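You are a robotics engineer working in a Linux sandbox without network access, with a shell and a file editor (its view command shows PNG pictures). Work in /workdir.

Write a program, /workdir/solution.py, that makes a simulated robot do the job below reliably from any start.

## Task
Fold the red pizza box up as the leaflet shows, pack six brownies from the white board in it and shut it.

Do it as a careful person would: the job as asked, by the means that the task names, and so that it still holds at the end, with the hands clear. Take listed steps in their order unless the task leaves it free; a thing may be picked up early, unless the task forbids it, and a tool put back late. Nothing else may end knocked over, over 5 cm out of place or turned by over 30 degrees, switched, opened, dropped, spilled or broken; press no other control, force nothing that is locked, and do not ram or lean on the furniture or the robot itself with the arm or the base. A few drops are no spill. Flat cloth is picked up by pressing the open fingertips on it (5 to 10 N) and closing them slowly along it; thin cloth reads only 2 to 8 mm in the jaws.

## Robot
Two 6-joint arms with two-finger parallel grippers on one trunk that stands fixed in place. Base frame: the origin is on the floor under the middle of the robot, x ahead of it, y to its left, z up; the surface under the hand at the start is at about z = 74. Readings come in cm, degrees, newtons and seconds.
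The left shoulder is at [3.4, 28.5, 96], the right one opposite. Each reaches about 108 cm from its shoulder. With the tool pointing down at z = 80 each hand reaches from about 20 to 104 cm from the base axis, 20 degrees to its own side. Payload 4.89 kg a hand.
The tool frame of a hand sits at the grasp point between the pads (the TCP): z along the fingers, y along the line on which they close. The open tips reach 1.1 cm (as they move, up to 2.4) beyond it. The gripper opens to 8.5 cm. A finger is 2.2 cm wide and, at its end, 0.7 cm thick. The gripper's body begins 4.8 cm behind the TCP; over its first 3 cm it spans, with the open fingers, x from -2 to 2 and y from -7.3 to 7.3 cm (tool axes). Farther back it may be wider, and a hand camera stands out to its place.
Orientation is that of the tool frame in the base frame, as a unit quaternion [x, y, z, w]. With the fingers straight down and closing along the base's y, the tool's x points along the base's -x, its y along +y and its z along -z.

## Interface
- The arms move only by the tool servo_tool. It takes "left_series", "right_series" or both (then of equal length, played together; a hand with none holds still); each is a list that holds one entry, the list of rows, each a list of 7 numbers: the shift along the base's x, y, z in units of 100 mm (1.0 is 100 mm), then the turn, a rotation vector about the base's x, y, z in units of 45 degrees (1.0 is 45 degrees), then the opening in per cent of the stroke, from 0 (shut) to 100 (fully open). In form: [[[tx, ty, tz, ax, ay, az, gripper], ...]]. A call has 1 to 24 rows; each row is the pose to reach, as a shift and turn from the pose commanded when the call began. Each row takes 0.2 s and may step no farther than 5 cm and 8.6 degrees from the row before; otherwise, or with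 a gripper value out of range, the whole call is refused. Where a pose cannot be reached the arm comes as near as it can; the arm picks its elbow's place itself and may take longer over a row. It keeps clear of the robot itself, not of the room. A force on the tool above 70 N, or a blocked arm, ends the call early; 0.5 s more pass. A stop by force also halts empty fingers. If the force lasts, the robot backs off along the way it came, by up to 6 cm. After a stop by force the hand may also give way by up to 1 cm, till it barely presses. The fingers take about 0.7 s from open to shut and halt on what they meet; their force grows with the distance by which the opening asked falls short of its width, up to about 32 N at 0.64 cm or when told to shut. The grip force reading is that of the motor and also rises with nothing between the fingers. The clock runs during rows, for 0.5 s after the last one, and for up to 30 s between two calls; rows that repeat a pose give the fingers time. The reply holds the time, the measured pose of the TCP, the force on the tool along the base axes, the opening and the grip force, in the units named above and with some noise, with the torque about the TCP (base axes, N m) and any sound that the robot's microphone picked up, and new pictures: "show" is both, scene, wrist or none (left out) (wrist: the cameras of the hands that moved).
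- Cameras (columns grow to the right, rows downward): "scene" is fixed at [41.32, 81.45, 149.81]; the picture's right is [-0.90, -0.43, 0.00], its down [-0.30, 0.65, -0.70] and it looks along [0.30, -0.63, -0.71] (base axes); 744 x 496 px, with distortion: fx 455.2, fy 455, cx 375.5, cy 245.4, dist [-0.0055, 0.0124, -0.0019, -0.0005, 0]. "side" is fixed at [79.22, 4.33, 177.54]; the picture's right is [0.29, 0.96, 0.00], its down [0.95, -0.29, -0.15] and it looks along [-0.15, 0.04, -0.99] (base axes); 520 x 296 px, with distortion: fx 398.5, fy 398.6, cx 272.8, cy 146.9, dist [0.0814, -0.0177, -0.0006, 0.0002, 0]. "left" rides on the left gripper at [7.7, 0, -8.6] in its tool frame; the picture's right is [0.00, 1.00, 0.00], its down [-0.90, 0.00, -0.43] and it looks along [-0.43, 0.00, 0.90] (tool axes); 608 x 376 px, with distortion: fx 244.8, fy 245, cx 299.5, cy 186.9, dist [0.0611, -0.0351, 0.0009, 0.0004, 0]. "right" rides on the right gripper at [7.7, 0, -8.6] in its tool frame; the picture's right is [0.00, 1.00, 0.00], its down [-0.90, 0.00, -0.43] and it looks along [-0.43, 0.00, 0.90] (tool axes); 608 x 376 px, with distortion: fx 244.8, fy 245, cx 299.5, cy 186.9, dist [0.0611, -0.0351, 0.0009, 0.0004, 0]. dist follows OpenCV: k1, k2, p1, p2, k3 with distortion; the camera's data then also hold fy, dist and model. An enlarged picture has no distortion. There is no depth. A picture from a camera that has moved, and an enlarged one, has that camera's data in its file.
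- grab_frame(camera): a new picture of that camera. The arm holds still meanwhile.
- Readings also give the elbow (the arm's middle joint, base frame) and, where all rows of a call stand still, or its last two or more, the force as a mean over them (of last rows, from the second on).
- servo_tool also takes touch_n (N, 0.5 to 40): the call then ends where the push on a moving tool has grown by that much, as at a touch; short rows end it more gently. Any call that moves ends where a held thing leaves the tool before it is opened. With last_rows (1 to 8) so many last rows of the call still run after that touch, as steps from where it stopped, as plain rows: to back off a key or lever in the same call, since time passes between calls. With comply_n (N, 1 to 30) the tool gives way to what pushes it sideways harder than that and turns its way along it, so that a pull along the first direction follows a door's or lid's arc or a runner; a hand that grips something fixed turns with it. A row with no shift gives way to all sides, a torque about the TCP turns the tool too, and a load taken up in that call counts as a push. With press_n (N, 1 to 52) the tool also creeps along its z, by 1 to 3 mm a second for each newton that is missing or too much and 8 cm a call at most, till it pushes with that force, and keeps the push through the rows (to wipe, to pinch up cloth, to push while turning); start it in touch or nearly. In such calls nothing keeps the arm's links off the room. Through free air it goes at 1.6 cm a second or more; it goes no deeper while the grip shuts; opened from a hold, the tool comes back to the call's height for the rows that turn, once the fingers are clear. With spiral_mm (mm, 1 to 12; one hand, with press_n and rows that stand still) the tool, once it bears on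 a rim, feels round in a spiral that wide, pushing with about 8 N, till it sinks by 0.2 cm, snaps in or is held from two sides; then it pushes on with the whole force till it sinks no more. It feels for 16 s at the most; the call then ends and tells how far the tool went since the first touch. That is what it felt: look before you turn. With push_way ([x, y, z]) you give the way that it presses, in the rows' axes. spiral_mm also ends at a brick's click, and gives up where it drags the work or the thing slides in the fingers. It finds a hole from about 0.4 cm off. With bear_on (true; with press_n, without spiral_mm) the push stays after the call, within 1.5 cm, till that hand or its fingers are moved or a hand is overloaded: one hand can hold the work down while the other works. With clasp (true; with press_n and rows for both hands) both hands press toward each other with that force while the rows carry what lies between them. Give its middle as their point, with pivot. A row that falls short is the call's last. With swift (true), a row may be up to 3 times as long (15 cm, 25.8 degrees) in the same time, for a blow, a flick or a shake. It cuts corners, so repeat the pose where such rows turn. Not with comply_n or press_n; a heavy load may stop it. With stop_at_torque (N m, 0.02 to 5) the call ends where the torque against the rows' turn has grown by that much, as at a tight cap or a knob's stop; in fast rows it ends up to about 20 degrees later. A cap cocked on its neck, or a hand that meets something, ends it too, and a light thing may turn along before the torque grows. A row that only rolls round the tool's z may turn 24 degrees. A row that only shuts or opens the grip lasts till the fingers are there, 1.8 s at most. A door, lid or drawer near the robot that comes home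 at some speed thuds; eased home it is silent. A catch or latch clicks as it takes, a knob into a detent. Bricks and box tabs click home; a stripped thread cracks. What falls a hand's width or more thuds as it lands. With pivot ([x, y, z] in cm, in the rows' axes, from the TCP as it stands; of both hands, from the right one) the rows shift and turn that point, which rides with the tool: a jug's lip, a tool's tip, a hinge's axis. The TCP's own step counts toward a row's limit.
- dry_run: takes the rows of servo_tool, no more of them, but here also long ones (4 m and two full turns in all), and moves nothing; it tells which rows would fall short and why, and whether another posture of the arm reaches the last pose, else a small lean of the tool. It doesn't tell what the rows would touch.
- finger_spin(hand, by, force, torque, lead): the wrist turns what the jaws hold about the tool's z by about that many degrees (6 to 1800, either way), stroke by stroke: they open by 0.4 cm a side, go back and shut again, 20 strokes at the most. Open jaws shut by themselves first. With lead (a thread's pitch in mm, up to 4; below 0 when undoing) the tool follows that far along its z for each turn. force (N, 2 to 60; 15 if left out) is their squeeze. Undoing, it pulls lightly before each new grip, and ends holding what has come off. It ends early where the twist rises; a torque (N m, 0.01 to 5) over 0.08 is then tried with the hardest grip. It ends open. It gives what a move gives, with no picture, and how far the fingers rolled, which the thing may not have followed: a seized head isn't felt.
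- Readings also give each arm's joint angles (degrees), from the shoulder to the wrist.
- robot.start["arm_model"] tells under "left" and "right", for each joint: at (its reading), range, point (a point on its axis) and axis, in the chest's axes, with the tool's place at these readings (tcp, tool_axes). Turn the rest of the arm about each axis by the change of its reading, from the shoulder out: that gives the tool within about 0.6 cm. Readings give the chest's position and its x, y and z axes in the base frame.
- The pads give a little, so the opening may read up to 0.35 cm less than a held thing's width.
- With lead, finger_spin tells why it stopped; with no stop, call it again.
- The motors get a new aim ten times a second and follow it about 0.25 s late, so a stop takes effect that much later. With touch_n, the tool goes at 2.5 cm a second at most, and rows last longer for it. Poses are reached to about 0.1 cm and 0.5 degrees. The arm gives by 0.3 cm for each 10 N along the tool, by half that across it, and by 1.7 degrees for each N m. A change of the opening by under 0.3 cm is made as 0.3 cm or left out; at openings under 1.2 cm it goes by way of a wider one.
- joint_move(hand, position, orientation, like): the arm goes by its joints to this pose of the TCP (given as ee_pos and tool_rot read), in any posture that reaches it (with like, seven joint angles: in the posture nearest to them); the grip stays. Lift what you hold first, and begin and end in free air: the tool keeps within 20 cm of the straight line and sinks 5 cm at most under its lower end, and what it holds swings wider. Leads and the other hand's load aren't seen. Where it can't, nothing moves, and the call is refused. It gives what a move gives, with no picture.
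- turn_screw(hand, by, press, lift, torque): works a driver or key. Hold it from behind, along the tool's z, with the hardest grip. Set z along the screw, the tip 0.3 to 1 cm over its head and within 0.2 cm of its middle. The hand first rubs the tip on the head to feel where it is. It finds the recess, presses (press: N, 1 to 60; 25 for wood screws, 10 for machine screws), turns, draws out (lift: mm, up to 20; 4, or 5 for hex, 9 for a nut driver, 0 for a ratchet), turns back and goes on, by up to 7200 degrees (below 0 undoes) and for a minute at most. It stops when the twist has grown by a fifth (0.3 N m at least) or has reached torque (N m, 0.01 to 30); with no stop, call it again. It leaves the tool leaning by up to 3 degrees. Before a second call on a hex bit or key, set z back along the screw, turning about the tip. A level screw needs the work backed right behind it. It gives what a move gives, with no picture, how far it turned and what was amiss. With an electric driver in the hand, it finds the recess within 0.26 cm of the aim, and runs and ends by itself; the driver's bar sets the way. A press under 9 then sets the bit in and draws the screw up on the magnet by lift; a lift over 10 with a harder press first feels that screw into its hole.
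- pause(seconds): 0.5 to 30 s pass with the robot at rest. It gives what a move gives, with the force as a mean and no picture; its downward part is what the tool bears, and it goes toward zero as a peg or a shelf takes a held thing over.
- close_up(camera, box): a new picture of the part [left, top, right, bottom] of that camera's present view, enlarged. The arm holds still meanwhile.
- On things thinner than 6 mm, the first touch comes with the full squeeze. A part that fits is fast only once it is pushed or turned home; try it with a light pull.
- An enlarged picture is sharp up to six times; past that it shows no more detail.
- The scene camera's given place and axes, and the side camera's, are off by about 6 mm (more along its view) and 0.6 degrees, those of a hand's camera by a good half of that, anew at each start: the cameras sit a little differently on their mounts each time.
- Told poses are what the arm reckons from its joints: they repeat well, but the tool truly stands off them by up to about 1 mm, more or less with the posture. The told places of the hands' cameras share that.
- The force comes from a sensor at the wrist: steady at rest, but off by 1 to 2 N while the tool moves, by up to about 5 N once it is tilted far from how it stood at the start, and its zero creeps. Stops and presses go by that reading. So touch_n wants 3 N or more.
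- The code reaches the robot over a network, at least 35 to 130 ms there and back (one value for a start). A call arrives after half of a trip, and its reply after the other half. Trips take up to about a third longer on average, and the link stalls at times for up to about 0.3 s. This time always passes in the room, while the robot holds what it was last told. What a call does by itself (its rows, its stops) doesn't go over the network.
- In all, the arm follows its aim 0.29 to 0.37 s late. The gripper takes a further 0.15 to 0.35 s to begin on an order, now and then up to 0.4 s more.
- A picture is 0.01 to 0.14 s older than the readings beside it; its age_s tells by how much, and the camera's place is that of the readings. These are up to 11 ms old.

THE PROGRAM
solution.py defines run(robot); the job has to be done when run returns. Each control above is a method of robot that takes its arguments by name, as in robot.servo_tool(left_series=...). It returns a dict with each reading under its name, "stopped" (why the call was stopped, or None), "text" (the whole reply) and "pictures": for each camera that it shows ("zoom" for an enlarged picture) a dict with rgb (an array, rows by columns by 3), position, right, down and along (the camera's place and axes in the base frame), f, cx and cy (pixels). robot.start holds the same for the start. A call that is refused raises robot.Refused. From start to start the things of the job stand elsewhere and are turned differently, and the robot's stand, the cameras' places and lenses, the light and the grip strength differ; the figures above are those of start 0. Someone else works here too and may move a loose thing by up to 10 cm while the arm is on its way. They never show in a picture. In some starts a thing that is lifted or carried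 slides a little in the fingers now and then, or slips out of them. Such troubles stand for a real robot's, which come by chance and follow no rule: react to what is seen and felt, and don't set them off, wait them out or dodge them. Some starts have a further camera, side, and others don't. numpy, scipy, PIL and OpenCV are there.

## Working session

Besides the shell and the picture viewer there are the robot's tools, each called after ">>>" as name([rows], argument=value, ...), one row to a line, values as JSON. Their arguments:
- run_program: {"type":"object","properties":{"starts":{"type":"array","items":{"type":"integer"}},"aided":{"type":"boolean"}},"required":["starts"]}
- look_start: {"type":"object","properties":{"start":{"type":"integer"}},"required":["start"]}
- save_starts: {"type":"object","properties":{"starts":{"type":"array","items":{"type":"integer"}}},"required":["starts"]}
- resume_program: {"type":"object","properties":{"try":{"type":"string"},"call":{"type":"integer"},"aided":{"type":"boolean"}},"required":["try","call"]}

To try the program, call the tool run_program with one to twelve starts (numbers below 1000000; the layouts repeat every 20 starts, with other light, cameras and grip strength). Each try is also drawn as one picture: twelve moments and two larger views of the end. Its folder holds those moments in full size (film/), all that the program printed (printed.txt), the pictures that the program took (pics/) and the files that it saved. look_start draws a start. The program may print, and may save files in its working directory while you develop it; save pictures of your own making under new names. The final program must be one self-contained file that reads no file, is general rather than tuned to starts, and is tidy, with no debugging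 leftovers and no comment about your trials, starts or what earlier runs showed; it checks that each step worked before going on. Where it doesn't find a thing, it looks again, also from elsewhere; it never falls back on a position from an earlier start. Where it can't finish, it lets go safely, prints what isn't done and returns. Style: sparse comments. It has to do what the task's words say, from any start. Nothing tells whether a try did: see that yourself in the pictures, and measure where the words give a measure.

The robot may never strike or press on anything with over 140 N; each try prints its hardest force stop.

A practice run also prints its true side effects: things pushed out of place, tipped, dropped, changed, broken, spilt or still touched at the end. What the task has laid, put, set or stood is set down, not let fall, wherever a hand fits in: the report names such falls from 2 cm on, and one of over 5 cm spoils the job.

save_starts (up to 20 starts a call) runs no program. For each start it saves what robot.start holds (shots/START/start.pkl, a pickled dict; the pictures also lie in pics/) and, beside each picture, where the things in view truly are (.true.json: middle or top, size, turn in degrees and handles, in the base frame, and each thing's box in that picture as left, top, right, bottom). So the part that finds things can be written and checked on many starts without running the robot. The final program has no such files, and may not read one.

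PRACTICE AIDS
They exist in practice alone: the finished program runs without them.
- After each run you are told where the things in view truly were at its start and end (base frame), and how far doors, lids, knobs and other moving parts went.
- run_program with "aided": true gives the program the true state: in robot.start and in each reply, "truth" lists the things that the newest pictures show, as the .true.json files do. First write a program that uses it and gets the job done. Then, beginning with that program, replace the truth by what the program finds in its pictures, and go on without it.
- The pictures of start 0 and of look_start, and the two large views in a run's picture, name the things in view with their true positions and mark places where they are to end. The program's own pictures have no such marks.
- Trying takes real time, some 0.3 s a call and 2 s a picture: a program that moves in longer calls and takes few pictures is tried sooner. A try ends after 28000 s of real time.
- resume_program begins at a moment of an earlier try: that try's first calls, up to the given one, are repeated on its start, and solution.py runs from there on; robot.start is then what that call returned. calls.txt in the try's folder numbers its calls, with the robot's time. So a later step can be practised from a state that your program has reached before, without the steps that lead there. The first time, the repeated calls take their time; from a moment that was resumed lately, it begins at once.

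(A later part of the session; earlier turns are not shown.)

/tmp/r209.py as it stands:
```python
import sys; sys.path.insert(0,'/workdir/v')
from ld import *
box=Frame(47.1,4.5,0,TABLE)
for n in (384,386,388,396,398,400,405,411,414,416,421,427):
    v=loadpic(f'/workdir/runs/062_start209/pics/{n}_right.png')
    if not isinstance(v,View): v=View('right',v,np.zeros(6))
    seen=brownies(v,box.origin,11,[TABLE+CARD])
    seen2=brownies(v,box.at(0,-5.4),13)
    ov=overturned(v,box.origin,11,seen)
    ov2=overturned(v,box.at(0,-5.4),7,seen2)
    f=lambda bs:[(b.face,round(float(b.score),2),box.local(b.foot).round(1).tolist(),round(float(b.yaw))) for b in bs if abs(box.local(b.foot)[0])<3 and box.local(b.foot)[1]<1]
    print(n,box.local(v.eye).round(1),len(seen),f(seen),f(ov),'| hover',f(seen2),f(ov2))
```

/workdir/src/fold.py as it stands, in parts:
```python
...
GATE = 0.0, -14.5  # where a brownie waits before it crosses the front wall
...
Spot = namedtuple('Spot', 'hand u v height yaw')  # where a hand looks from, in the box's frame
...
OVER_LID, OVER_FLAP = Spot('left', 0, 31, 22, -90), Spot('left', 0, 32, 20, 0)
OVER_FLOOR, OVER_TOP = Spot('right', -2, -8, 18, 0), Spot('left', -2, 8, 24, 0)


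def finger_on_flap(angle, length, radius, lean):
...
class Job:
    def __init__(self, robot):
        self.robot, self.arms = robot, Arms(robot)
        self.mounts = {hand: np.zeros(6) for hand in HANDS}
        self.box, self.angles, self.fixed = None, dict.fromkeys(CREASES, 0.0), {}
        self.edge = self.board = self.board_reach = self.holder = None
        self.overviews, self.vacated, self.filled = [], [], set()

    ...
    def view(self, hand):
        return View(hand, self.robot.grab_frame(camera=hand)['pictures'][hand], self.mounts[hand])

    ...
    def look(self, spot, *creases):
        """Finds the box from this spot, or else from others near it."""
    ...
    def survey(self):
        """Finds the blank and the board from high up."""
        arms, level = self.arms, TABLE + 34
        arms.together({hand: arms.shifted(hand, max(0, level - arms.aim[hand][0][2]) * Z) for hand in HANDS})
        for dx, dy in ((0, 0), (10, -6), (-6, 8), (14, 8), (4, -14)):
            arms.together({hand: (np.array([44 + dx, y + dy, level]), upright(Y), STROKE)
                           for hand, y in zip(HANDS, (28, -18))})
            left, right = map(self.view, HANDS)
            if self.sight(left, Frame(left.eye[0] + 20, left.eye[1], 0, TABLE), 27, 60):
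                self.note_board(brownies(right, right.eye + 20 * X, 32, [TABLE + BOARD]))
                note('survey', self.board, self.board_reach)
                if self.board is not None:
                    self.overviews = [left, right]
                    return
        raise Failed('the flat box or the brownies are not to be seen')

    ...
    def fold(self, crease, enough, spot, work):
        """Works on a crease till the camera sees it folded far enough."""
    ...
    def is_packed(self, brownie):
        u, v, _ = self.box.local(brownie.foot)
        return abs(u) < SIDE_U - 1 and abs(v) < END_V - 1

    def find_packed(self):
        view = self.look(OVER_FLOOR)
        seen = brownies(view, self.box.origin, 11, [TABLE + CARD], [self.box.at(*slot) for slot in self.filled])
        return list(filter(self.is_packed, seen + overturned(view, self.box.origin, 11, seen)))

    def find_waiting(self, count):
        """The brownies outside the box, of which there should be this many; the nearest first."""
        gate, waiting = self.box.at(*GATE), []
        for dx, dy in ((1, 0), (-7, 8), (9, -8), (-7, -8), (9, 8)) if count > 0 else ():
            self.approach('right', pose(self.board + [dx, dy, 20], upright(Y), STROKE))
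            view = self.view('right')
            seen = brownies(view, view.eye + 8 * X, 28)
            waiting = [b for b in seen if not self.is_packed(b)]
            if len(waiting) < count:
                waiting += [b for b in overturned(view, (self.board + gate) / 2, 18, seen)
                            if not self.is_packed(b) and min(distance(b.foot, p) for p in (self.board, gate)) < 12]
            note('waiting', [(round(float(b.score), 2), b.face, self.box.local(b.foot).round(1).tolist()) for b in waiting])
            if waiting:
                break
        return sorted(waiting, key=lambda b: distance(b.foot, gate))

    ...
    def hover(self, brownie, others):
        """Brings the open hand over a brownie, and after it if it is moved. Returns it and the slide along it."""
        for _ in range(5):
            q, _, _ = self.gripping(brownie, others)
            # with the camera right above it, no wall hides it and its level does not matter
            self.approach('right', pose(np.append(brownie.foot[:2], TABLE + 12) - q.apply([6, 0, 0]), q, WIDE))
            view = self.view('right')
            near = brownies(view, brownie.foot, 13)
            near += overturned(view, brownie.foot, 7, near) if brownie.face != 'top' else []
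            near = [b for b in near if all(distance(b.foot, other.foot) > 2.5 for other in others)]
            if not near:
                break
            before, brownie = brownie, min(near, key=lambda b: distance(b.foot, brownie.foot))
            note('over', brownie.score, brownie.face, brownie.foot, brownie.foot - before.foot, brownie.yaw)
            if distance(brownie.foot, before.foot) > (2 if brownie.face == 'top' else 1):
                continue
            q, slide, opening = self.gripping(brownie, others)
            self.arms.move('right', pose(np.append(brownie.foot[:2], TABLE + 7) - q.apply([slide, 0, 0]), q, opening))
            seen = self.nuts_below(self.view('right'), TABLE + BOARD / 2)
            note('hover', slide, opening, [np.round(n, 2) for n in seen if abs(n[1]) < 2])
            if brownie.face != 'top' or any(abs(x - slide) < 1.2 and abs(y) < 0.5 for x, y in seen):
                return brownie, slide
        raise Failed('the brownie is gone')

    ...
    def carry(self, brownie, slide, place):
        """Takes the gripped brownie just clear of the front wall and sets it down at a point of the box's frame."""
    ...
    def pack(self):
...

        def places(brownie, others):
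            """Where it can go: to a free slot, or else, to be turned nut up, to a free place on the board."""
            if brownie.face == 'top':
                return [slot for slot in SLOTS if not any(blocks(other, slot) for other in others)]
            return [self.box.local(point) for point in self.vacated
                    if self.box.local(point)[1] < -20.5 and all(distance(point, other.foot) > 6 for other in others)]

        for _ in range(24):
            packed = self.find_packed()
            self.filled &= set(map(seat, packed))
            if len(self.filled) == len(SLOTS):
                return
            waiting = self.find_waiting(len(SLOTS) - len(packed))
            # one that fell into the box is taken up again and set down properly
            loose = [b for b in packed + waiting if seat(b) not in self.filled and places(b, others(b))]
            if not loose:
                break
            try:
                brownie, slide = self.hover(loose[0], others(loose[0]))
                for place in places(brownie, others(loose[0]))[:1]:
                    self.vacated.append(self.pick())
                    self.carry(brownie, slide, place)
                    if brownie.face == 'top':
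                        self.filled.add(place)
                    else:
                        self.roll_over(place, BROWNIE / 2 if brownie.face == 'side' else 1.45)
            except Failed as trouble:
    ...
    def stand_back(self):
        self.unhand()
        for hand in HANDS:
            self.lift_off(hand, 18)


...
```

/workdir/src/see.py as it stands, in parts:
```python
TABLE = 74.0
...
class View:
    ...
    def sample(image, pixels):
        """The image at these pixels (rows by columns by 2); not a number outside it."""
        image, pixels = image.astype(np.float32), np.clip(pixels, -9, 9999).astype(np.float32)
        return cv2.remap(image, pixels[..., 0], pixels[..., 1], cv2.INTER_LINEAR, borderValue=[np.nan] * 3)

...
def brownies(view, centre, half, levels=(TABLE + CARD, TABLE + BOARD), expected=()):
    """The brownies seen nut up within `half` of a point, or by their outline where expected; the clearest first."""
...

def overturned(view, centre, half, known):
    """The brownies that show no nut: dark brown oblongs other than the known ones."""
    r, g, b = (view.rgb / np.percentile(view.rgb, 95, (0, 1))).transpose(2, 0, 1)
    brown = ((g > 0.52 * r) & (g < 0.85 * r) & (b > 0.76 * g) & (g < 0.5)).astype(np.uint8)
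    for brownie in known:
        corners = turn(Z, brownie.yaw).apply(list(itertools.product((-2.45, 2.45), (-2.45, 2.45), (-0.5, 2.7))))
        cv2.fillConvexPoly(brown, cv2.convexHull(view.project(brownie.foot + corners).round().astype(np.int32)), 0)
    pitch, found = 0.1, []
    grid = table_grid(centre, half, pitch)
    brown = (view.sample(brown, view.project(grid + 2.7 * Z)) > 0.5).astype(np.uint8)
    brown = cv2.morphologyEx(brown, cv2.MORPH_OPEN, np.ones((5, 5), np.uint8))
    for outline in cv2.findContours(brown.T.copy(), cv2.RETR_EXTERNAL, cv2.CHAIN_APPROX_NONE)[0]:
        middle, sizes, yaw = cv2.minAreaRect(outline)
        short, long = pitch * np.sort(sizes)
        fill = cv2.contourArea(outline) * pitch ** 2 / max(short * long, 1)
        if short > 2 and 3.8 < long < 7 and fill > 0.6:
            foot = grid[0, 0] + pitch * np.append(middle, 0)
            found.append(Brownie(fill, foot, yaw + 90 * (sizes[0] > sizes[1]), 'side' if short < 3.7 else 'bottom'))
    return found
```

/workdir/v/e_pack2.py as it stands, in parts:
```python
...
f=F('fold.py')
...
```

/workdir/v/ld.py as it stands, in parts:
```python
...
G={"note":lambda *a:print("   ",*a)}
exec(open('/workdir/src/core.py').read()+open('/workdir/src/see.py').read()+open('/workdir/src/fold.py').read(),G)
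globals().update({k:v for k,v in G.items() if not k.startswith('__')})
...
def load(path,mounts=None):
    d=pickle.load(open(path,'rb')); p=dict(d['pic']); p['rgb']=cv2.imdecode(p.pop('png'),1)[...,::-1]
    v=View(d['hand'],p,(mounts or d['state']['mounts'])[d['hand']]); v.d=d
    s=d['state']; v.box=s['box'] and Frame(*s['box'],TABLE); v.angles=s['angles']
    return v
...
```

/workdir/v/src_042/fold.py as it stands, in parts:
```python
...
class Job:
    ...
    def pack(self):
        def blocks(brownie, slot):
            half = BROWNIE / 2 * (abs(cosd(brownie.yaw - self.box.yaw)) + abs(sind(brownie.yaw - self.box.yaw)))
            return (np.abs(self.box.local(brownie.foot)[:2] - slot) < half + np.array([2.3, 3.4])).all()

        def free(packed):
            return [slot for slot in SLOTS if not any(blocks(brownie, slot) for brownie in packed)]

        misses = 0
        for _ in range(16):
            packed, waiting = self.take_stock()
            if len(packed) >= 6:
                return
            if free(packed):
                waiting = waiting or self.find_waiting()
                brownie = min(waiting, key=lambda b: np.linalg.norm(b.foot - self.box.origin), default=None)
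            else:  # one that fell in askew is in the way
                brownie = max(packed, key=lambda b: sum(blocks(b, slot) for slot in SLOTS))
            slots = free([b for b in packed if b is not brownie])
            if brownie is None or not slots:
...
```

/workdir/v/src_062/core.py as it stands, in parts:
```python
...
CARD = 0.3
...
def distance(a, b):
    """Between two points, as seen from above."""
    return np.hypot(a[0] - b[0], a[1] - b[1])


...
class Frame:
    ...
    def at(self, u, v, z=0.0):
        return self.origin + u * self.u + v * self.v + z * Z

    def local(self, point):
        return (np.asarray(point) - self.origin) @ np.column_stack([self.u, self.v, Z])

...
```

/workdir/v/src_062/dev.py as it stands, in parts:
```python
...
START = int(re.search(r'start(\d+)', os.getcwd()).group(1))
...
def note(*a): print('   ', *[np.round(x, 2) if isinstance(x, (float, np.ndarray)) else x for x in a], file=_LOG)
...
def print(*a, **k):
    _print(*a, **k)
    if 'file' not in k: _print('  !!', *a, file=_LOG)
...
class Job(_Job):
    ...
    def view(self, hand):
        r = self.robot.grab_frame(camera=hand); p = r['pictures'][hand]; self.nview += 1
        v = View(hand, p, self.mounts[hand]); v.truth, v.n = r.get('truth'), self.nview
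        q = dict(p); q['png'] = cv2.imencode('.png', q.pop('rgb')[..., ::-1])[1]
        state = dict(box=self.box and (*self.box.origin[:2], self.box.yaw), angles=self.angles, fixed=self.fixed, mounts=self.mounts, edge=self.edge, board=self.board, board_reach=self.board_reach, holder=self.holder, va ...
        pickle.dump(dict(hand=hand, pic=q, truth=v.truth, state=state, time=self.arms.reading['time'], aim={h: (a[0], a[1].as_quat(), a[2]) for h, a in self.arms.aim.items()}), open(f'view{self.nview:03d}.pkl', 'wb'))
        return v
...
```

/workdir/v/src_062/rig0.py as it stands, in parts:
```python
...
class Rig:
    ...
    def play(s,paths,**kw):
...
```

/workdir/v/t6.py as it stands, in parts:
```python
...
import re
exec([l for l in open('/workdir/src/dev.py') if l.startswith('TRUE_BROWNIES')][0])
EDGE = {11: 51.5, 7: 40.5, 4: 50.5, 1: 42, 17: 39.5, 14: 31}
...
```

```bash
cd /workdir && python3 - <<'E'
s=open('src/see.py').read()
s=s.replace("def overturned(view, centre, half, known):","def overturned(view, centre, half, known, white):")
s=s.replace("(view.rgb / np.percentile(view.rgb, 95, (0, 1))).transpose","(view.rgb / white).transpose").replace("(g < 0.85 * r)","(g < 0.87 * r)")
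open('src/see.py','w').write(s)
s=open('src/fold.py').read()
s=s.replace("self.edge = self.board = self.board_reach = self.holder = None","self.edge = self.board = self.board_reach = self.white = self.holder = None")
s=s.replace("                    self.overviews = [left, right]\n","                    self.overviews, self.white = [left, right], np.percentile(right.rgb, 98, (0, 1))\n")
s=s.replace("overturned(view, self.box.origin, 11, seen)","overturned(view, self.box.origin, 11, seen, self.white)")
s=s.replace("overturned(view, (self.board + gate) / 2, 18, seen)","overturned(view, (self.board + gate) / 2, 18, seen, self.white)")
s=s.replace("overturned(view, brownie.foot, 7, near)","overturned(view, brownie.foot, 7, near, self.white)")
open('src/fold.py','w').write(s)
s=open('src/dev.py').read()
s=s.replace("holder=self.holder,","holder=self.holder, white=self.white,")
open('src/dev.py','w').write(s)
E
ls runs/062_start209/pics | head -6; sed -i 's/seen)$/seen,W)/; s/seen2)$/seen2,W)/; s/^for n in/W=np.percentile(loadpic(sorted(glob.glob("\/workdir\/runs\/062_start209\/pics\/*_right.png"))[0]).rgb,98,(0,1)); print(W)\nfor n in/' /tmp/r209.py; python3 /tmp/r209.py
cat > v/oveval.py <<'E'
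import sys; sys.path.insert(0,'/workdir/v')
from ld import *
from multiprocessing import Pool
def one(f):
    d=pickle.load(open(f,'rb'))
    if d['hand']!='right' or d['state']['angles']['back']<15: return []
    v=load(f); box=v.box
    g=f[:-11]+'view002.pkl'
    if '047' in f: g='/workdir/runs/044_start13/view002.pkl'
    W=np.percentile(load(g).rgb,98,(0,1))
    e=box.local(v.eye); op=d['aim']['right'][2]
    kind='floor' if abs(e[2]-27.7)<1 and op>8 else 'hover' if abs(e[2]-22.5)<0.9 and abs(op-6.2)<0.1 else 'board' if op>8 and abs(e[2]-30.5)<1.5 else None
    if not kind: return []
    inside=lambda b:abs(box.local(b.foot)[0])<8.65 and abs(box.local(b.foot)[1])<9.15
    if kind=='floor':
        seen=brownies(v,box.origin,11,[TABLE+CARD],[box.at(*s) for s in d['state'].get('filled',())]); ov=[b for b in overturned(v,box.origin,11,seen,W) if inside(b)]
    elif kind=='hover':
        seen=brownies(v,v.eye,13); ov=overturned(v,v.eye,7,seen,W)
    else:
        seen=brownies(v,v.eye+8*X,28); board,gate=d['state']['board'],box.at(*GATE)
        ov=[b for b in overturned(v,(board+gate)/2,18,seen,W) if not inside(b) and min(distance(b.foot,p) for p in (board,gate))<12]
    return [(kind,f[14:],b.face,round(float(b.score),2),box.local(b.foot).round(1).tolist(),round(b.yaw)) for b in ov]
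if __name__=='__main__':
    fs=[f for r in ('047','048','052','054') for f in sorted(glob.glob(f'/workdir/runs/{r}_start*/view*.pkl'))]
    with Pool(2) as p: R=[x for o in p.map(one,fs,8) for x in o]
    for r in R: print(r)
E
time python3 v/oveval.py 2>&1 | grep -v Warn | tail -70
```

```text
000_left.json
000_left.png
000_right.json
000_right.png
000_scene.json
000_scene.png
[222.73 222.77 220.36]
384 [-7.6 -2.6 18.1] 5 [] [] | hover [] []
386 [-7.5 -2.7 17.5] 5 [] [] | hover [] []
388 [-7.5 -2.7 15.6] 4 [] [] | hover [] []
396 [-9.6 -8.  27.8] 5 [] [('side', 0.77, [0.2, -6.0, 0.3], 90)] | hover [] [('side', 0.77, [0.2, -6.0, 0.3], 90)]
398 [ 0.3 -7.2 22.4] 5 [] [('side', 0.94, [0.6, -5.6, 0.3], 90)] | hover [] [('side', 0.93, [0.6, -5.6, 0.3], 90)]
400 [-8.5 -4.4 17.6] 5 [] [('side', 0.88, [0.5, -6.3, 0.3], 88)] | hover [] [('side', 0.87, [0.6, -6.3, 0.3], 88)]
405 [-8.6 -4.5 12.2] 3 [] [('side', 0.75, [-1.4, -6.5, 0.3], 90)] | hover [] [('side', 0.75, [-1.4, -6.5, 0.3], 90)]
411 [-9.6 -7.8 27.7] 5 [] [('side', 0.78, [0.1, -6.1, 0.3], 90)] | hover [] [('side', 0.78, [0.1, -6.1, 0.3], 90)]
414 [ 0.3 -7.2 22.5] 5 [] [('side', 0.94, [0.6, -5.8, 0.3], 90)] | hover [] [('side', 0.93, [0.6, -5.8, 0.3], 90)]
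416 [-7.8 -4.5 17.7] 5 [] [('side', 0.87, [0.5, -6.4, 0.3], 86)] | hover [] [('side', 0.87, [0.5, -6.4, 0.3], 86)]
421 [-7.9 -4.4 12.2] 3 [] [('side', 0.67, [-0.8, -6.6, 0.3], 90)] | hover [] [('side', 0.67, [-0.8, -6.6, 0.3], 90)]
427 [-9.8 -7.8 27.7] 5 [] [('side', 0.76, [0.2, -6.0, 0.3], 90)] | hover [] [('side', 0.76, [0.2, -6.0, 0.3], 90)]
('floor', '047_start13/view001.pkl', 'side', 0.91, [-7.8, -2.3, 0.3], 180)
('floor', '047_start13/view001.pkl', 'bottom', 0.93, [-3.1, -3.9, 0.3], 94)
('hover', '047_start13/view002.pkl', 'side', 0.95, [-7.6, -2.4, 0.3], 180)
('hover', '047_start13/view002.pkl', 'side', 0.98, [-3.9, -3.8, 0.3], 180)
('floor', '047_start13/view008.pkl', 'bottom', 0.93, [-3.0, -3.8, 0.3], 180)
('hover', '047_start13/view010.pkl', 'bottom', 0.93, [-2.9, -3.8, 0.3], 3)
('board', '047_start13/view017.pkl', 'side', 0.88, [5.6, -22.2, 0.3], 90)
('board', '047_start13/view025.pkl', 'side', 0.93, [5.6, -22.0, 0.3], 90)
('hover', '047_start13/view026.pkl', 'side', 0.98, [5.3, -22.0, 0.3], 90)
('hover', '052_start24/view063.pkl', 'side', 0.62, [10.8, -35.4, 0.3], 82)
real	1m25.923s
user	2m43.069s
sys	0m5.535s
```

```bash
cd /workdir && python3 - <<'E'
s=open('src/see.py').read()
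s=s.replace("fill > 0.6:","fill > 0.65:")
open('src/see.py','w').write(s)
s=open('src/fold.py').read()
s=s.replace("""OVER_FLOOR, OVER_TOP = Spot('right', -2, -8, 18, 0), Spot('left', -2, 8, 24, 0)
""","""OVER_FLOOR, OVER_TOP = Spot('right', -2, -8, 18, 0), Spot('left', -2, 8, 24, 0)
INTO_BOX = OVER_FLOOR, Spot('right', 6, -4, 17, 0), Spot('right', 0, 3, 18, 90)
""")
s=s.replace("""    def find_packed(self):
        view = self.look(OVER_FLOOR)
""","""    def find_packed(self, spot):
        view = self.look(spot)
""")
s=s.replace("""        for _ in range(24):
            packed = self.find_packed()
""","""        misses = 0
        for _ in range(30):
            packed = self.find_packed(INTO_BOX[misses])
""")
s=s.replace("""            if not loose:
                break
            try:
""","""            misses = 0 if loose else misses + 1
            if misses == len(INTO_BOX):
                break
            if not loose:
                continue
            try:
""")
open('src/fold.py','w').write(s)
E
cat > src/drops.py <<'E'
import random
def main(robot):
    rng = random.Random(START * 7 + SEED)
    job = Job(robot); job.snaps = False
    arms = job.arms; play = arms.play; carry = job.carry
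    todo = set(rng.sample(range(6), 4)) | {5}; plan = {}
    def my_carry(brownie, slide, place):
        n = len(job.filled)
        if n in todo and brownie.face == 'top' and not job.is_packed(brownie):
            todo.discard(n); plan['leg'] = rng.choices([0, 1], [0.35, 0.65])[0]; plan['n'] = 0
        try: carry(brownie, slide, place)
        finally: plan.clear()
    def my_play(paths, **o):
        if plan and arms.carrying:
            if plan['n'] == plan['leg']:
                rows = paths['right']; k = rng.randrange(len(rows)) if plan['leg'] == 0 else rng.randrange(min(len(rows), 3))
                plan.clear(); note('DROP', k, len(rows), job.box.local(rows[k][0]))
                rows = [(p, q, 5.0 if j >= k else w) for j, (p, q, w) in enumerate(rows + rows[-1:] * 3)] + rows[-1:] * 2
                paths = {'right': rows}
            else: plan['n'] += 1
        return play(paths, **o)
    job.carry, arms.play = my_carry, my_play
    try:
        for stage in (job.survey, job.calibrate, job.fold_walls, job.fold_ears, job.raise_front, job.latch_front, job.fold_lid_flaps, job.raise_lid, job.pack, job.shut_lid): stage()
        print('done')
    except Failed as e: print('Stopped:', e)
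    job.stand_back()
SEED = 1
E
./b.sh drops
```

```text
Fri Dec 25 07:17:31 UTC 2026
```

>>> run_program(starts=[20,21,22,23,24,25,26,27,28,209])

```text
start 20: the program ran to its end; ended at 949 s after 596 calls; force stops 0; side effects: none; picture: runs/063_start20/film.png
truly, at the start (base frame, cm): red pizza box middle [67.1, 21.4, 74.1], turned -17.0 degrees; brownie middle [74.1, -17.9, 76.2], turned 96.0 degrees; red pizza box inside top [67.2, 21.5, 74.3], turned -17.0 degrees; brownie middle [66.2, -19.2, 76.2], turned 105.0 degrees; brownie middle [72.7, -10.0, 76.2], turned 103.0 degrees; brownie middle [58.3, -20.5, 76.2], turned 95.0 degrees; brownie middle [64.8, -11.3, 76.2], turned 102.0 degrees; brownie middle [57.0, -12.7, 76.2], turned 98.0 degrees; red pizza box back wall middle [70.8, 33.4, 74.2], turned to 0.3 degrees (shut 90.0, open 0.0); red pizza box left side middle [55.6, 24.9, 74.1], turned to 0.0 degrees (shut 90.0, open 0.0); red pizza box right side middle [78.7, 17.9, 74.1], turned to -0.0 degrees (shut 90.0, open 0.0); skinning box front clip middle [67.0, -35.1, 74.6], turned to 0.0 degrees (shut 0.0, open 90.0); red pizza box left back ear middle [59.2, 36.9, 74.1], turned to 0.0 degrees (shut 90.0, open 0.0); red pizza box right back ear middle [82.3, 29.9, 74.1], turned to -0.0 degrees (shut 90.0, open 0.0); skinning box lid middle [67.0, -42.5, 75.7], turned -180.0 degrees; red pizza box front wall middle [63.5, 9.3, 74.2], turned to 0.0 degrees (shut 90.0, open 0.0)
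truly, at the end (base frame, cm): red pizza box middle [62.2, 10.0, 74.1], turned -3.0 degrees; brownie middle [67.9, 14.0, 75.5], turned -3.0 degrees; red pizza box inside top [62.2, 10.1, 74.3], turned -3.0 degrees; brownie middle [57.2, 14.4, 75.5], turned 87.0 degrees; brownie middle [62.5, 14.1, 75.5], turned 88.0 degrees; brownie middle [67.7, 7.0, 75.5], turned 87.0 degrees; brownie middle [57.2, 7.5, 75.5], turned -3.0 degrees; brownie middle [62.3, 7.3, 75.5], turned -3.0 degrees; red pizza box lid middle [62.2, 10.4, 78.6], turned to 91.6 degrees (shut 90.0, open 0.0); red pizza box back wall middle [62.6, 20.1, 76.6], turned to 90.5 degrees (shut 90.0, open 0.0); red pizza box left back ear middle [55.7, 20.1, 76.6], turned to 90.3 degrees (shut 90.0, open 0.0); red pizza box left front ear middle [55.0, 0.4, 76.6], turned to 89.6 degrees (shut 90.0, open 0.0); red pizza box wall top middle [61.7, 0.1, 78.9], turned to 92.3 degrees (shut 90.0, open 0.0); red pizza box right back ear middle [69.6, 19.4, 76.6], turned to 91.1 degrees (shut 90.0, open 0.0); white board middle [65.5, -15.3, 74.5], turned -80.0 degrees; red pizza box left lid wing middle [52.9, 10.6, 76.7], turned to 87.8 degrees (shut 90.0, open 0.0)
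truly, parts that move: red pizza box back wall turns from 90 (shut) to 0 (open) degrees: 0.3 at the start, -0.2 to 90.5 on the way, 90.5 at the end; red pizza box left side turns from 90 (shut) to 0 (open) degrees: 0 at the start, 0 to 133.1 on the way, 89.4 at the end; red pizza box right side turns from 90 (shut) to 0 (open) degrees: -0 at the start, -0 to 130.1 on the way, 89.4 at the end; skinning box front clip turns from 0 (shut) to 90 (open) degrees: 0 at the start, 0 to 0 on the way, 0 at the end; red pizza box left back ear turns from 90 (shut) to 0 (open) degrees: 0 at the start, 0 to 158.4 on the way, 90.3 at the end; red pizza box right back ear turns from 90 (shut) to 0 (open) degrees: -0 at the start, -0 to 160.1 on the way, 91.1 at the end; red pizza box front wall turns from 90 (shut) to 0 (open) degrees: 0 at the start, -0.1 to 92 on the way, 89.4 at the end; skinning box left clip turns from 0 (shut) to 90 (open) degrees: 0 at the start, 0 to 0 on the way, 0 at the end
brownie: it slipped from the fingers
brownie: it slipped from the fingers
brownie: it slipped from the fingers
brownie: it slipped from the fingers
done

start 21: the program ran to its end; ended at 809 s after 521 calls; force stops 3, the hardest at 70 N; side effects: brownie2 broken; picture: runs/063_start21/film.png
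truly, at the start (base frame, cm): red pizza box middle [56.5, 30.4, 74.1], turned -3.0 degrees; brownie middle [69.3, -5.4, 76.2], turned 85.0 degrees; red pizza box inside top [56.5, 30.6, 74.3], turned -3.0 degrees; brownie middle [53.5, -3.2, 76.2], turned 80.0 degrees; brownie middle [52.4, -11.1, 76.2], turned 77.0 degrees; brownie middle [68.2, -13.3, 76.2], turned 78.0 degrees; brownie middle [60.3, -12.2, 76.2], turned 87.0 degrees; brownie middle [61.4, -4.3, 76.2], turned 84.0 degrees; red pizza box front wall middle [55.8, 17.9, 74.1], turned to -0.0 degrees (shut 90.0, open 0.0); red pizza box wall top middle [55.7, 15.1, 74.1], turned to -0.0 degrees (shut 90.0, open 0.0); red pizza box left front ear middle [43.8, 18.4, 74.1], turned to -0.0 degrees (shut 90.0, open 0.0); red pizza box inner wall middle [55.5, 12.4, 74.1], turned to 0.0 degrees (shut 90.0, open 0.0); red pizza box left side middle [44.5, 31.1, 74.1], turned to 0.0 degrees (shut 90.0, open 0.0); red pizza box right front ear middle [67.8, 17.0, 74.1], turned to -0.0 degrees (shut 90.0, open 0.0); red pizza box right side middle [68.6, 29.7, 74.1], turned to 0.0 degrees (shut 90.0, open 0.0); skinning box front clip middle [57.0, -25.1, 74.6], turned to 0.0 degrees (shut 0.0, open 90.0)
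truly, at the end (base frame, cm): red pizza box middle [52.9, 16.3, 74.1], turned -2.0 degrees; brownie middle [58.5, 20.2, 75.5], turned 87.0 degrees; red pizza box inside top [53.0, 16.4, 74.3], turned -2.0 degrees; brownie middle [47.8, 20.6, 75.5], turned 87.0 degrees; brownie middle [53.1, 20.5, 75.5], turned 88.0 degrees; brownie middle [58.4, 13.3, 75.5], turned 88.0 degrees; brownie middle [47.5, 13.7, 75.5], turned 87.0 degrees; brownie middle [52.8, 13.6, 75.4], turned -3.0 degrees; red pizza box lid middle [53.0, 16.7, 78.6], turned to 91.7 degrees (shut 90.0, open 0.0); red pizza box back wall middle [53.4, 26.4, 76.6], turned to 90.5 degrees (shut 90.0, open 0.0); red pizza box left back ear middle [46.4, 26.4, 76.6], turned to 90.0 degrees (shut 90.0, open 0.0); red pizza box left front ear middle [45.8, 6.7, 76.6], turned to 89.6 degrees (shut 90.0, open 0.0); red pizza box wall top middle [52.5, 6.4, 78.9], turned to 92.5 degrees (shut 90.0, open 0.0); red pizza box right back ear middle [60.3, 25.8, 76.6], turned to 90.2 degrees (shut 90.0, open 0.0); red pizza box left lid wing middle [43.7, 16.9, 76.7], turned to 87.8 degrees (shut 90.0, open 0.0); red pizza box left side middle [43.3, 16.7, 76.6], turned to 89.4 degrees (shut 90.0, open 0.0)
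truly, parts that move: red pizza box front wall turns from 90 (shut) to 0 (open) degrees: -0 at the start, -0 to 91 on the way, 89.4 at the end; red pizza box wall top turns from 90 (shut) to 0 (open) degrees: -0 at the start, -1.9 to 94.6 on the way, 92.5 at the end; red pizza box left front ear turns from 90 (shut) to 0 (open) degrees: -0 at the start, -0 to 137.3 on the way, 89.6 at the end; red pizza box inner wall turns from 90 (shut) to 0 (open) degrees: 0 at the start, 0 to 124.1 on the way, 86.6 at the end; red pizza box left side turns from 90 (shut) to 0 (open) degrees: 0 at the start, 0 to 127.8 on the way, 89.4 at the end; red pizza box right front ear turns from 90 (shut) to 0 (open) degrees: -0 at the start, -0 to 135.4 on the way, 89.6 at the end; red pizza box right side turns from 90 (shut) to 0 (open) degrees: 0 at the start, 0 to 129.3 on the way, 89.5 at the end; skinning box front clip turns from 0 (shut) to 90 (open) degrees: 0 at the start, 0 to 0 on the way, 0 at the end
near wall: stopped in row 9 (right hand): the force on the tool passed its limit at 70 N (the readings are from after the stop); the commanded pose is now the measured one
near wall: stopped in row 10 (right hand): the force on the tool passed its limit at 70 N (the readings are from after the stop); the commanded pose is now the measured one
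near wall: stopped in row 8 (right hand): the force on the tool passed its limit at 70 N (the readings are from after the stop); the commanded pose is now the measured one
brownie: it slipped from the fingers
brownie: it slipped from the fingers
brownie: it slipped from the fingers
brownie: it slipped from the fingers
done

start 22: the program ran to its end; ended at 928 s after 614 calls; force stops 1, the hardest at 70 N; side effects: none; picture: runs/063_start22/film.png
truly, at the start (base frame, cm): red pizza box middle [52.2, 15.9, 74.1], turned 0.0 degrees; brownie middle [44.0, -25.3, 76.2], turned -82.0 degrees; red pizza box inside top [52.2, 16.0, 74.3], turned 0.0 degrees; brownie middle [51.3, -16.6, 76.2], turned -80.0 degrees; brownie middle [43.3, -17.3, 76.2], turned -89.0 degrees; brownie middle [52.0, -24.6, 76.2], turned -83.0 degrees; brownie middle [59.9, -23.8, 76.2], turned -87.0 degrees; brownie middle [59.2, -15.9, 76.2], turned -90.0 degrees; skinning box front clip middle [52.0, -40.1, 74.6], turned to 0.0 degrees (shut 0.0, open 90.0); skinning box left clip middle [62.4, -47.5, 74.6], turned to 0.0 degrees (shut 0.0, open 90.0); skinning box lid middle [52.0, -47.5, 75.7], turned -180.0 degrees; red pizza box front wall middle [52.2, 3.3, 74.1], turned to -0.0 degrees (shut 90.0, open 0.0); skinning box back clip middle [52.0, -54.8, 74.6], turned to 0.0 degrees (shut 0.0, open 90.0); red pizza box wall top middle [52.2, 0.5, 74.1], turned to -0.0 degrees (shut 90.0, open 0.0); red pizza box right side middle [64.3, 15.9, 74.1], turned to 0.0 degrees (shut 90.0, open 0.0); leaflet middle [80.3, 8.2, 87.3], turned -90.0 degrees
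truly, at the end (base frame, cm): red pizza box middle [48.0, 3.0, 74.1], turned -1.0 degrees; brownie middle [53.5, 7.3, 75.5], turned -92.0 degrees; red pizza box inside top [48.0, 3.2, 74.3], turned -1.0 degrees; brownie middle [42.8, 7.5, 75.5], turned -92.0 degrees; brownie middle [48.3, 7.4, 75.5], turned 179.0 degrees; brownie middle [53.4, 0.2, 75.5], turned 178.0 degrees; brownie middle [42.7, 0.4, 75.5], turned -91.0 degrees; brownie middle [48.1, 0.4, 75.5], turned -91.0 degrees; red pizza box lid middle [48.0, 3.5, 78.6], turned to 91.6 degrees (shut 90.0, open 0.0); red pizza box back wall middle [48.2, 13.2, 76.6], turned to 90.5 degrees (shut 90.0, open 0.0); red pizza box left back ear middle [41.2, 12.9, 76.6], turned to 91.1 degrees (shut 90.0, open 0.0); red pizza box left front ear middle [41.0, -6.7, 76.6], turned to 89.6 degrees (shut 90.0, open 0.0); red pizza box wall top middle [47.8, -6.8, 78.9], turned to 92.4 degrees (shut 90.0, open 0.0); red pizza box right back ear middle [55.2, 12.6, 76.6], turned to 90.8 degrees (shut 90.0, open 0.0); white board middle [51.6, -20.6, 74.5], turned 95.0 degrees; red pizza box left lid wing middle [38.7, 3.4, 76.7], turned to 87.8 degrees (shut 90.0, open 0.0)
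truly, parts that move: skinning box front clip turns from 0 (shut) to 90 (open) degrees: 0 at the start, 0 to 0 on the way, 0 at the end; skinning box left clip turns from 0 (shut) to 90 (open) degrees: 0 at the start, 0 to 0 on the way, 0 at the end; red pizza box front wall turns from 90 (shut) to 0 (open) degrees: -0 at the start, -0.1 to 91.9 on the way, 89.4 at the end; skinning box back clip turns from 0 (shut) to 90 (open) degrees: 0 at the start, 0 to 0 on the way, 0 at the end; red pizza box wall top turns from 90 (shut) to 0 (open) degrees: -0 at the start, -0.5 to 94.5 on the way, 92.4 at the end; red pizza box right side turns from 90 (shut) to 0 (open) degrees: 0 at the start, 0 to 130.5 on the way, 89.4 at the end; red pizza box right front ear turns from 90 (shut) to 0 (open) degrees: -0 at the start, -0 to 137 on the way, 89.6 at the end; red pizza box left back ear turns from 90 (shut) to 0 (open) degrees: 0 at the start, 0 to 160.9 on the way, 91.1 at the end
near wall: stopped in row 11 (right hand): the force on the tool passed its limit at 70 N (the readings are from after the stop); the commanded pose is now the measured one
near wall: the edge slipped off the finger
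brownie: it slipped from the fingers
brownie: it slipped from the fingers
brownie: it slipped from the fingers
brownie: it slipped from the fingers
done

start 23: the program ran to its end; ended at 845 s after 534 calls; force stops 0; side effects: brownie4 was dropped, not set down; brownie was let fall 5 cm into its place; picture: runs/063_start23/film.png
truly, at the start (base frame, cm): red pizza box middle [60.9, 14.8, 74.1], turned -2.0 degrees; brownie middle [47.8, -22.4, 76.2], turned 88.0 degrees; red pizza box inside top [60.9, 15.0, 74.3], turned -2.0 degrees; brownie middle [55.8, -21.9, 76.2], turned 98.0 degrees; brownie middle [63.8, -21.5, 76.2], turned 89.0 degrees; brownie middle [47.3, -14.4, 76.2], turned 91.0 degrees; brownie middle [55.3, -13.9, 76.2], turned 95.0 degrees; brownie middle [63.3, -13.5, 76.2], turned 96.0 degrees; leaflet middle [85.4, 16.0, 87.3], turned -93.0 degrees; skinning box front clip middle [57.0, -35.1, 74.6], turned to 0.0 degrees (shut 0.0, open 90.0); skinning box lid middle [57.0, -42.5, 75.7], turned -180.0 degrees; red pizza box right side middle [72.9, 14.4, 74.1], turned to 0.0 degrees (shut 90.0, open 0.0); red pizza box back wall middle [61.3, 27.4, 74.1], turned to -0.0 degrees (shut 90.0, open 0.0); red pizza box right back ear middle [73.3, 26.9, 74.1], turned to 0.0 degrees (shut 90.0, open 0.0); skinning box left clip middle [67.3, -42.5, 74.6], turned to 0.0 degrees (shut 0.0, open 90.0); skinning box right clip middle [46.7, -42.5, 74.6], turned to 0.0 degrees (shut 0.0, open 90.0)
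truly, at the end (base frame, cm): red pizza box middle [52.0, 6.8, 74.1], turned 0.0 degrees; brownie middle [57.6, 11.1, 75.5], turned 179.0 degrees; red pizza box inside top [52.0, 7.0, 74.3], turned 0.0 degrees; brownie middle [46.8, 11.2, 75.5], turned -1.0 degrees; brownie middle [52.2, 11.2, 75.5], turned 90.0 degrees; brownie middle [52.8, -5.8, 75.2], turned 88.0 degrees; brownie middle [63.8, -21.5, 76.2], turned 89.0 degrees; brownie middle [47.8, -22.4, 76.2], turned 88.0 degrees; red pizza box wall top middle [52.1, -3.0, 78.9], turned to 92.5 degrees (shut 90.0, open 0.0); red pizza box inner wall middle [52.1, -2.6, 76.6], turned to 86.6 degrees (shut 90.0, open 0.0); red pizza box front wall middle [52.1, -3.4, 76.6], turned to 89.4 degrees (shut 90.0, open 0.0); red pizza box right front ear middle [58.8, -3.0, 76.6], turned to 89.6 degrees (shut 90.0, open 0.0); red pizza box left front ear middle [45.3, -3.0, 76.6], turned to 89.6 degrees (shut 90.0, open 0.0); red pizza box lid flap middle [52.0, 31.0, 93.2], turned to 99.9 degrees (shut 90.0, open 0.0); red pizza box right side middle [61.7, 6.8, 76.6], turned to 89.5 degrees (shut 90.0, open 0.0); red pizza box left side middle [42.4, 6.8, 76.6], turned to 89.5 degrees (shut 90.0, open 0.0)
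truly, parts that move: skinning box front clip turns from 0 (shut) to 90 (open) degrees: 0 at the start, 0 to 0 on the way, 0 at the end; red pizza box right side turns from 90 (shut) to 0 (open) degrees: 0 at the start, 0 to 130.2 on the way, 89.5 at the end; red pizza box back wall turns from 90 (shut) to 0 (open) degrees: -0 at the start, -0.3 to 39.1 on the way, 39.1 at the end; red pizza box right back ear turns from 90 (shut) to 0 (open) degrees: 0 at the start, 0 to 161 on the way, 91.8 at the end; skinning box left clip turns from 0 (shut) to 90 (open) degrees: 0 at the start, 0 to 0 on the way, 0 at the end; skinning box right clip turns from 0 (shut) to 90 (open) degrees: 0 at the start, 0 to 0 on the way, 0 at the end; red pizza box left back ear turns from 90 (shut) to 0 (open) degrees: 0 at the start, 0 to 158.5 on the way, 90.3 at the end; red pizza box left side turns from 90 (shut) to 0 (open) degrees: 0 at the start, 0 to 132.1 on the way, 89.5 at the end
brownie: it slipped from the fingers
brownie: it slipped from the fingers
brownie: it slipped from the fingers
brownie: the brownie is gone
brownie: the brownie is gone
brownie: the brownie is gone
brownie: the brownie is gone
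brownie: the brownie is gone
brownie: the brownie is gone
brownie: the brownie is gone
brownie: the brownie is gone
brownie: the brownie is gone
brownie: the brownie is gone
brownie: the brownie is gone
brownie: the brownie is gone
brownie: the brownie is gone
brownie: the brownie is gone
brownie: the brownie is gone
brownie: the brownie is gone
brownie: the brownie is gone
brownie: the brownie is gone
brownie: the brownie is gone
brownie: the brownie is gone
brownie: the brownie is gone
Stopped: only 3 brownies are in their places

start 24: the program ran to its end; ended at 1215 s after 779 calls; force stops 0; side effects: none; picture: runs/063_start24/film.png
truly, at the start (base frame, cm): red pizza box middle [68.6, 15.7, 74.1], turned 7.0 degrees; brownie middle [71.5, -24.5, 76.2], turned 86.0 degrees; red pizza box inside top [68.5, 15.9, 74.3], turned 7.0 degrees; brownie middle [64.7, -15.4, 76.2], turned 79.0 degrees; brownie middle [63.5, -23.3, 76.2], turned 76.0 degrees; brownie middle [80.5, -17.8, 76.2], turned 84.0 degrees; brownie middle [72.6, -16.6, 76.2], turned 83.0 degrees; brownie middle [79.4, -25.7, 76.2], turned 77.0 degrees; red pizza box back wall middle [66.9, 28.2, 74.1], turned to -0.0 degrees (shut 90.0, open 0.0); red pizza box right side middle [80.5, 17.3, 74.1], turned to 0.0 degrees (shut 90.0, open 0.0); red pizza box left side middle [56.6, 14.2, 74.1], turned to 0.0 degrees (shut 90.0, open 0.0); red pizza box right back ear middle [78.9, 29.7, 74.1], turned to 0.0 degrees (shut 90.0, open 0.0); red pizza box left back ear middle [55.0, 26.6, 74.1], turned to 0.0 degrees (shut 90.0, open 0.0); red pizza box front wall middle [70.2, 3.3, 74.1], turned to -0.0 degrees (shut 90.0, open 0.0); leaflet middle [95.1, 14.8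, 87.3], turned -88.0 degrees; red pizza box wall top middle [70.5, 0.5, 74.1], turned to -0.0 degrees (shut 90.0, open 0.0)
truly, at the end (base frame, cm): red pizza box middle [62.7, 4.6, 74.1], turned -2.0 degrees; brownie middle [68.3, 8.7, 75.5], turned 88.0 degrees; red pizza box inside top [62.7, 4.8, 74.3], turned -2.0 degrees; brownie middle [57.3, 9.1, 75.5], turned -92.0 degrees; brownie middle [63.0, 8.9, 75.5], turned -2.0 degrees; brownie middle [68.1, 1.7, 75.5], turned 88.0 degrees; brownie middle [57.4, 2.1, 75.5], turned -2.0 degrees; brownie middle [62.9, 1.9, 75.5], turned -2.0 degrees; red pizza box lid middle [62.7, 5.1, 78.6], turned to 91.6 degrees (shut 90.0, open 0.0); red pizza box back wall middle [63.0, 14.7, 76.6], turned to 90.5 degrees (shut 90.0, open 0.0); red pizza box left back ear middle [56.0, 14.6, 76.6], turned to 90.2 degrees (shut 90.0, open 0.0); red pizza box left front ear middle [55.6, -5.0, 76.6], turned to 89.6 degrees (shut 90.0, open 0.0); red pizza box wall top middle [62.4, -5.2, 78.9], turned to 92.2 degrees (shut 90.0, open 0.0); red pizza box right back ear middle [69.9, 14.1, 76.6], turned to 91.5 degrees (shut 90.0, open 0.0); red pizza box left lid wing middle [53.4, 5.1, 76.7], turned to 87.8 degrees (shut 90.0, open 0.0); red pizza box front wall middle [62.4, -5.6, 76.6], turned to 89.4 degrees (shut 90.0, open 0.0)
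truly, parts that move: red pizza box back wall turns from 90 (shut) to 0 (open) degrees: -0 at the start, -0.3 to 90.5 on the way, 90.5 at the end; red pizza box right side turns from 90 (shut) to 0 (open) degrees: 0 at the start, 0 to 131.2 on the way, 89.4 at the end; red pizza box left side turns from 90 (shut) to 0 (open) degrees: 0 at the start, 0 to 131.7 on the way, 89.4 at the end; red pizza box right back ear turns from 90 (shut) to 0 (open) degrees: 0 at the start, 0 to 160.6 on the way, 91.5 at the end; red pizza box left back ear turns from 90 (shut) to 0 (open) degrees: 0 at the start, 0 to 158.4 on the way, 90.2 at the end; red pizza box front wall turns from 90 (shut) to 0 (open) degrees: -0 at the start, -0 to 91.2 on the way, 89.4 at the end; red pizza box wall top turns from 90 (shut) to 0 (open) degrees: -0 at the start, -0.9 to 94.6 on the way, 92.2 at the end; skinning box right clip turns from 0 (shut) to 90 (open) degrees: 0 at the start, 0 to 0 on the way, 0 at the end
brownie: it slipped from the fingers
brownie: it slipped from the fingers
brownie: it slipped from the fingers
brownie: it slipped from the fingers
brownie: it slipped from the fingers
done

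start 25: the program ran to its end; ended at 974 s after 622 calls; force stops 1, the hardest at 70 N; side effects: none; picture: runs/063_start25/film.png
truly, at the start (base frame, cm): red pizza box middle [61.2, 13.7, 74.1], turned 0.0 degrees; brownie middle [68.6, -29.0, 76.2], turned -106.0 degrees; red pizza box inside top [61.2, 13.8, 74.3], turned 0.0 degrees; brownie middle [61.0, -26.5, 76.2], turned -105.0 degrees; brownie middle [76.2, -31.4, 76.2], turned -110.0 degrees; brownie middle [78.6, -23.8, 76.2], turned -113.0 degrees; brownie middle [71.0, -21.3, 76.2], turned -103.0 degrees; brownie middle [63.4, -18.9, 76.2], turned -112.0 degrees; skinning box right clip middle [56.7, -47.5, 74.6], turned to 0.0 degrees (shut 0.0, open 90.0); skinning box lid middle [67.0, -47.5, 75.7], turned -180.0 degrees; skinning box front clip middle [67.0, -40.1, 74.6], turned to 0.0 degrees (shut 0.0, open 90.0); skinning box back clip middle [67.0, -54.8, 74.6], turned to 0.0 degrees (shut 0.0, open 90.0); skinning box left clip middle [77.4, -47.5, 74.6], turned to 0.0 degrees (shut 0.0, open 90.0); red pizza box left side middle [49.1, 13.7, 74.1], turned to -0.0 degrees (shut 90.0, open 0.0); red pizza box front wall middle [61.2, 1.1, 74.1], turned to -0.0 degrees (shut 90.0, open 0.0); red pizza box left front ear middle [49.1, 0.9, 74.1], turned to -0.0 degrees (shut 90.0, open 0.0)
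truly, at the end (base frame, cm): red pizza box middle [62.4, 1.6, 74.1], turned -2.0 degrees; brownie middle [68.0, 5.5, 75.5], turned 178.0 degrees; red pizza box inside top [62.4, 1.7, 74.3], turned -2.0 degrees; brownie middle [57.2, 5.8, 75.5], turned 178.0 degrees; brownie middle [62.6, 5.7, 75.5], turned -92.0 degrees; brownie middle [67.9, -1.4, 75.5], turned -92.0 degrees; brownie middle [57.1, -1.1, 75.5], turned -92.0 degrees; brownie middle [62.4, -1.3, 75.5], turned -92.0 degrees; red pizza box lid middle [62.4, 2.0, 78.6], turned to 91.6 degrees (shut 90.0, open 0.0); red pizza box back wall middle [62.7, 11.7, 76.6], turned to 90.5 degrees (shut 90.0, open 0.0); red pizza box left back ear middle [55.7, 11.5, 76.6], turned to 91.5 degrees (shut 90.0, open 0.0); red pizza box left front ear middle [55.3, -8.0, 76.6], turned to 89.6 degrees (shut 90.0, open 0.0); red pizza box wall top middle [62.1, -8.3, 78.9], turned to 92.2 degrees (shut 90.0, open 0.0); red pizza box left lid wing middle [53.1, 2.1, 76.7], turned to 87.8 degrees (shut 90.0, open 0.0); red pizza box front wall middle [62.0, -8.6, 76.6], turned to 89.4 degrees (shut 90.0, open 0.0); red pizza box left side middle [52.7, 1.9, 76.6], turned to 89.5 degrees (shut 90.0, open 0.0)
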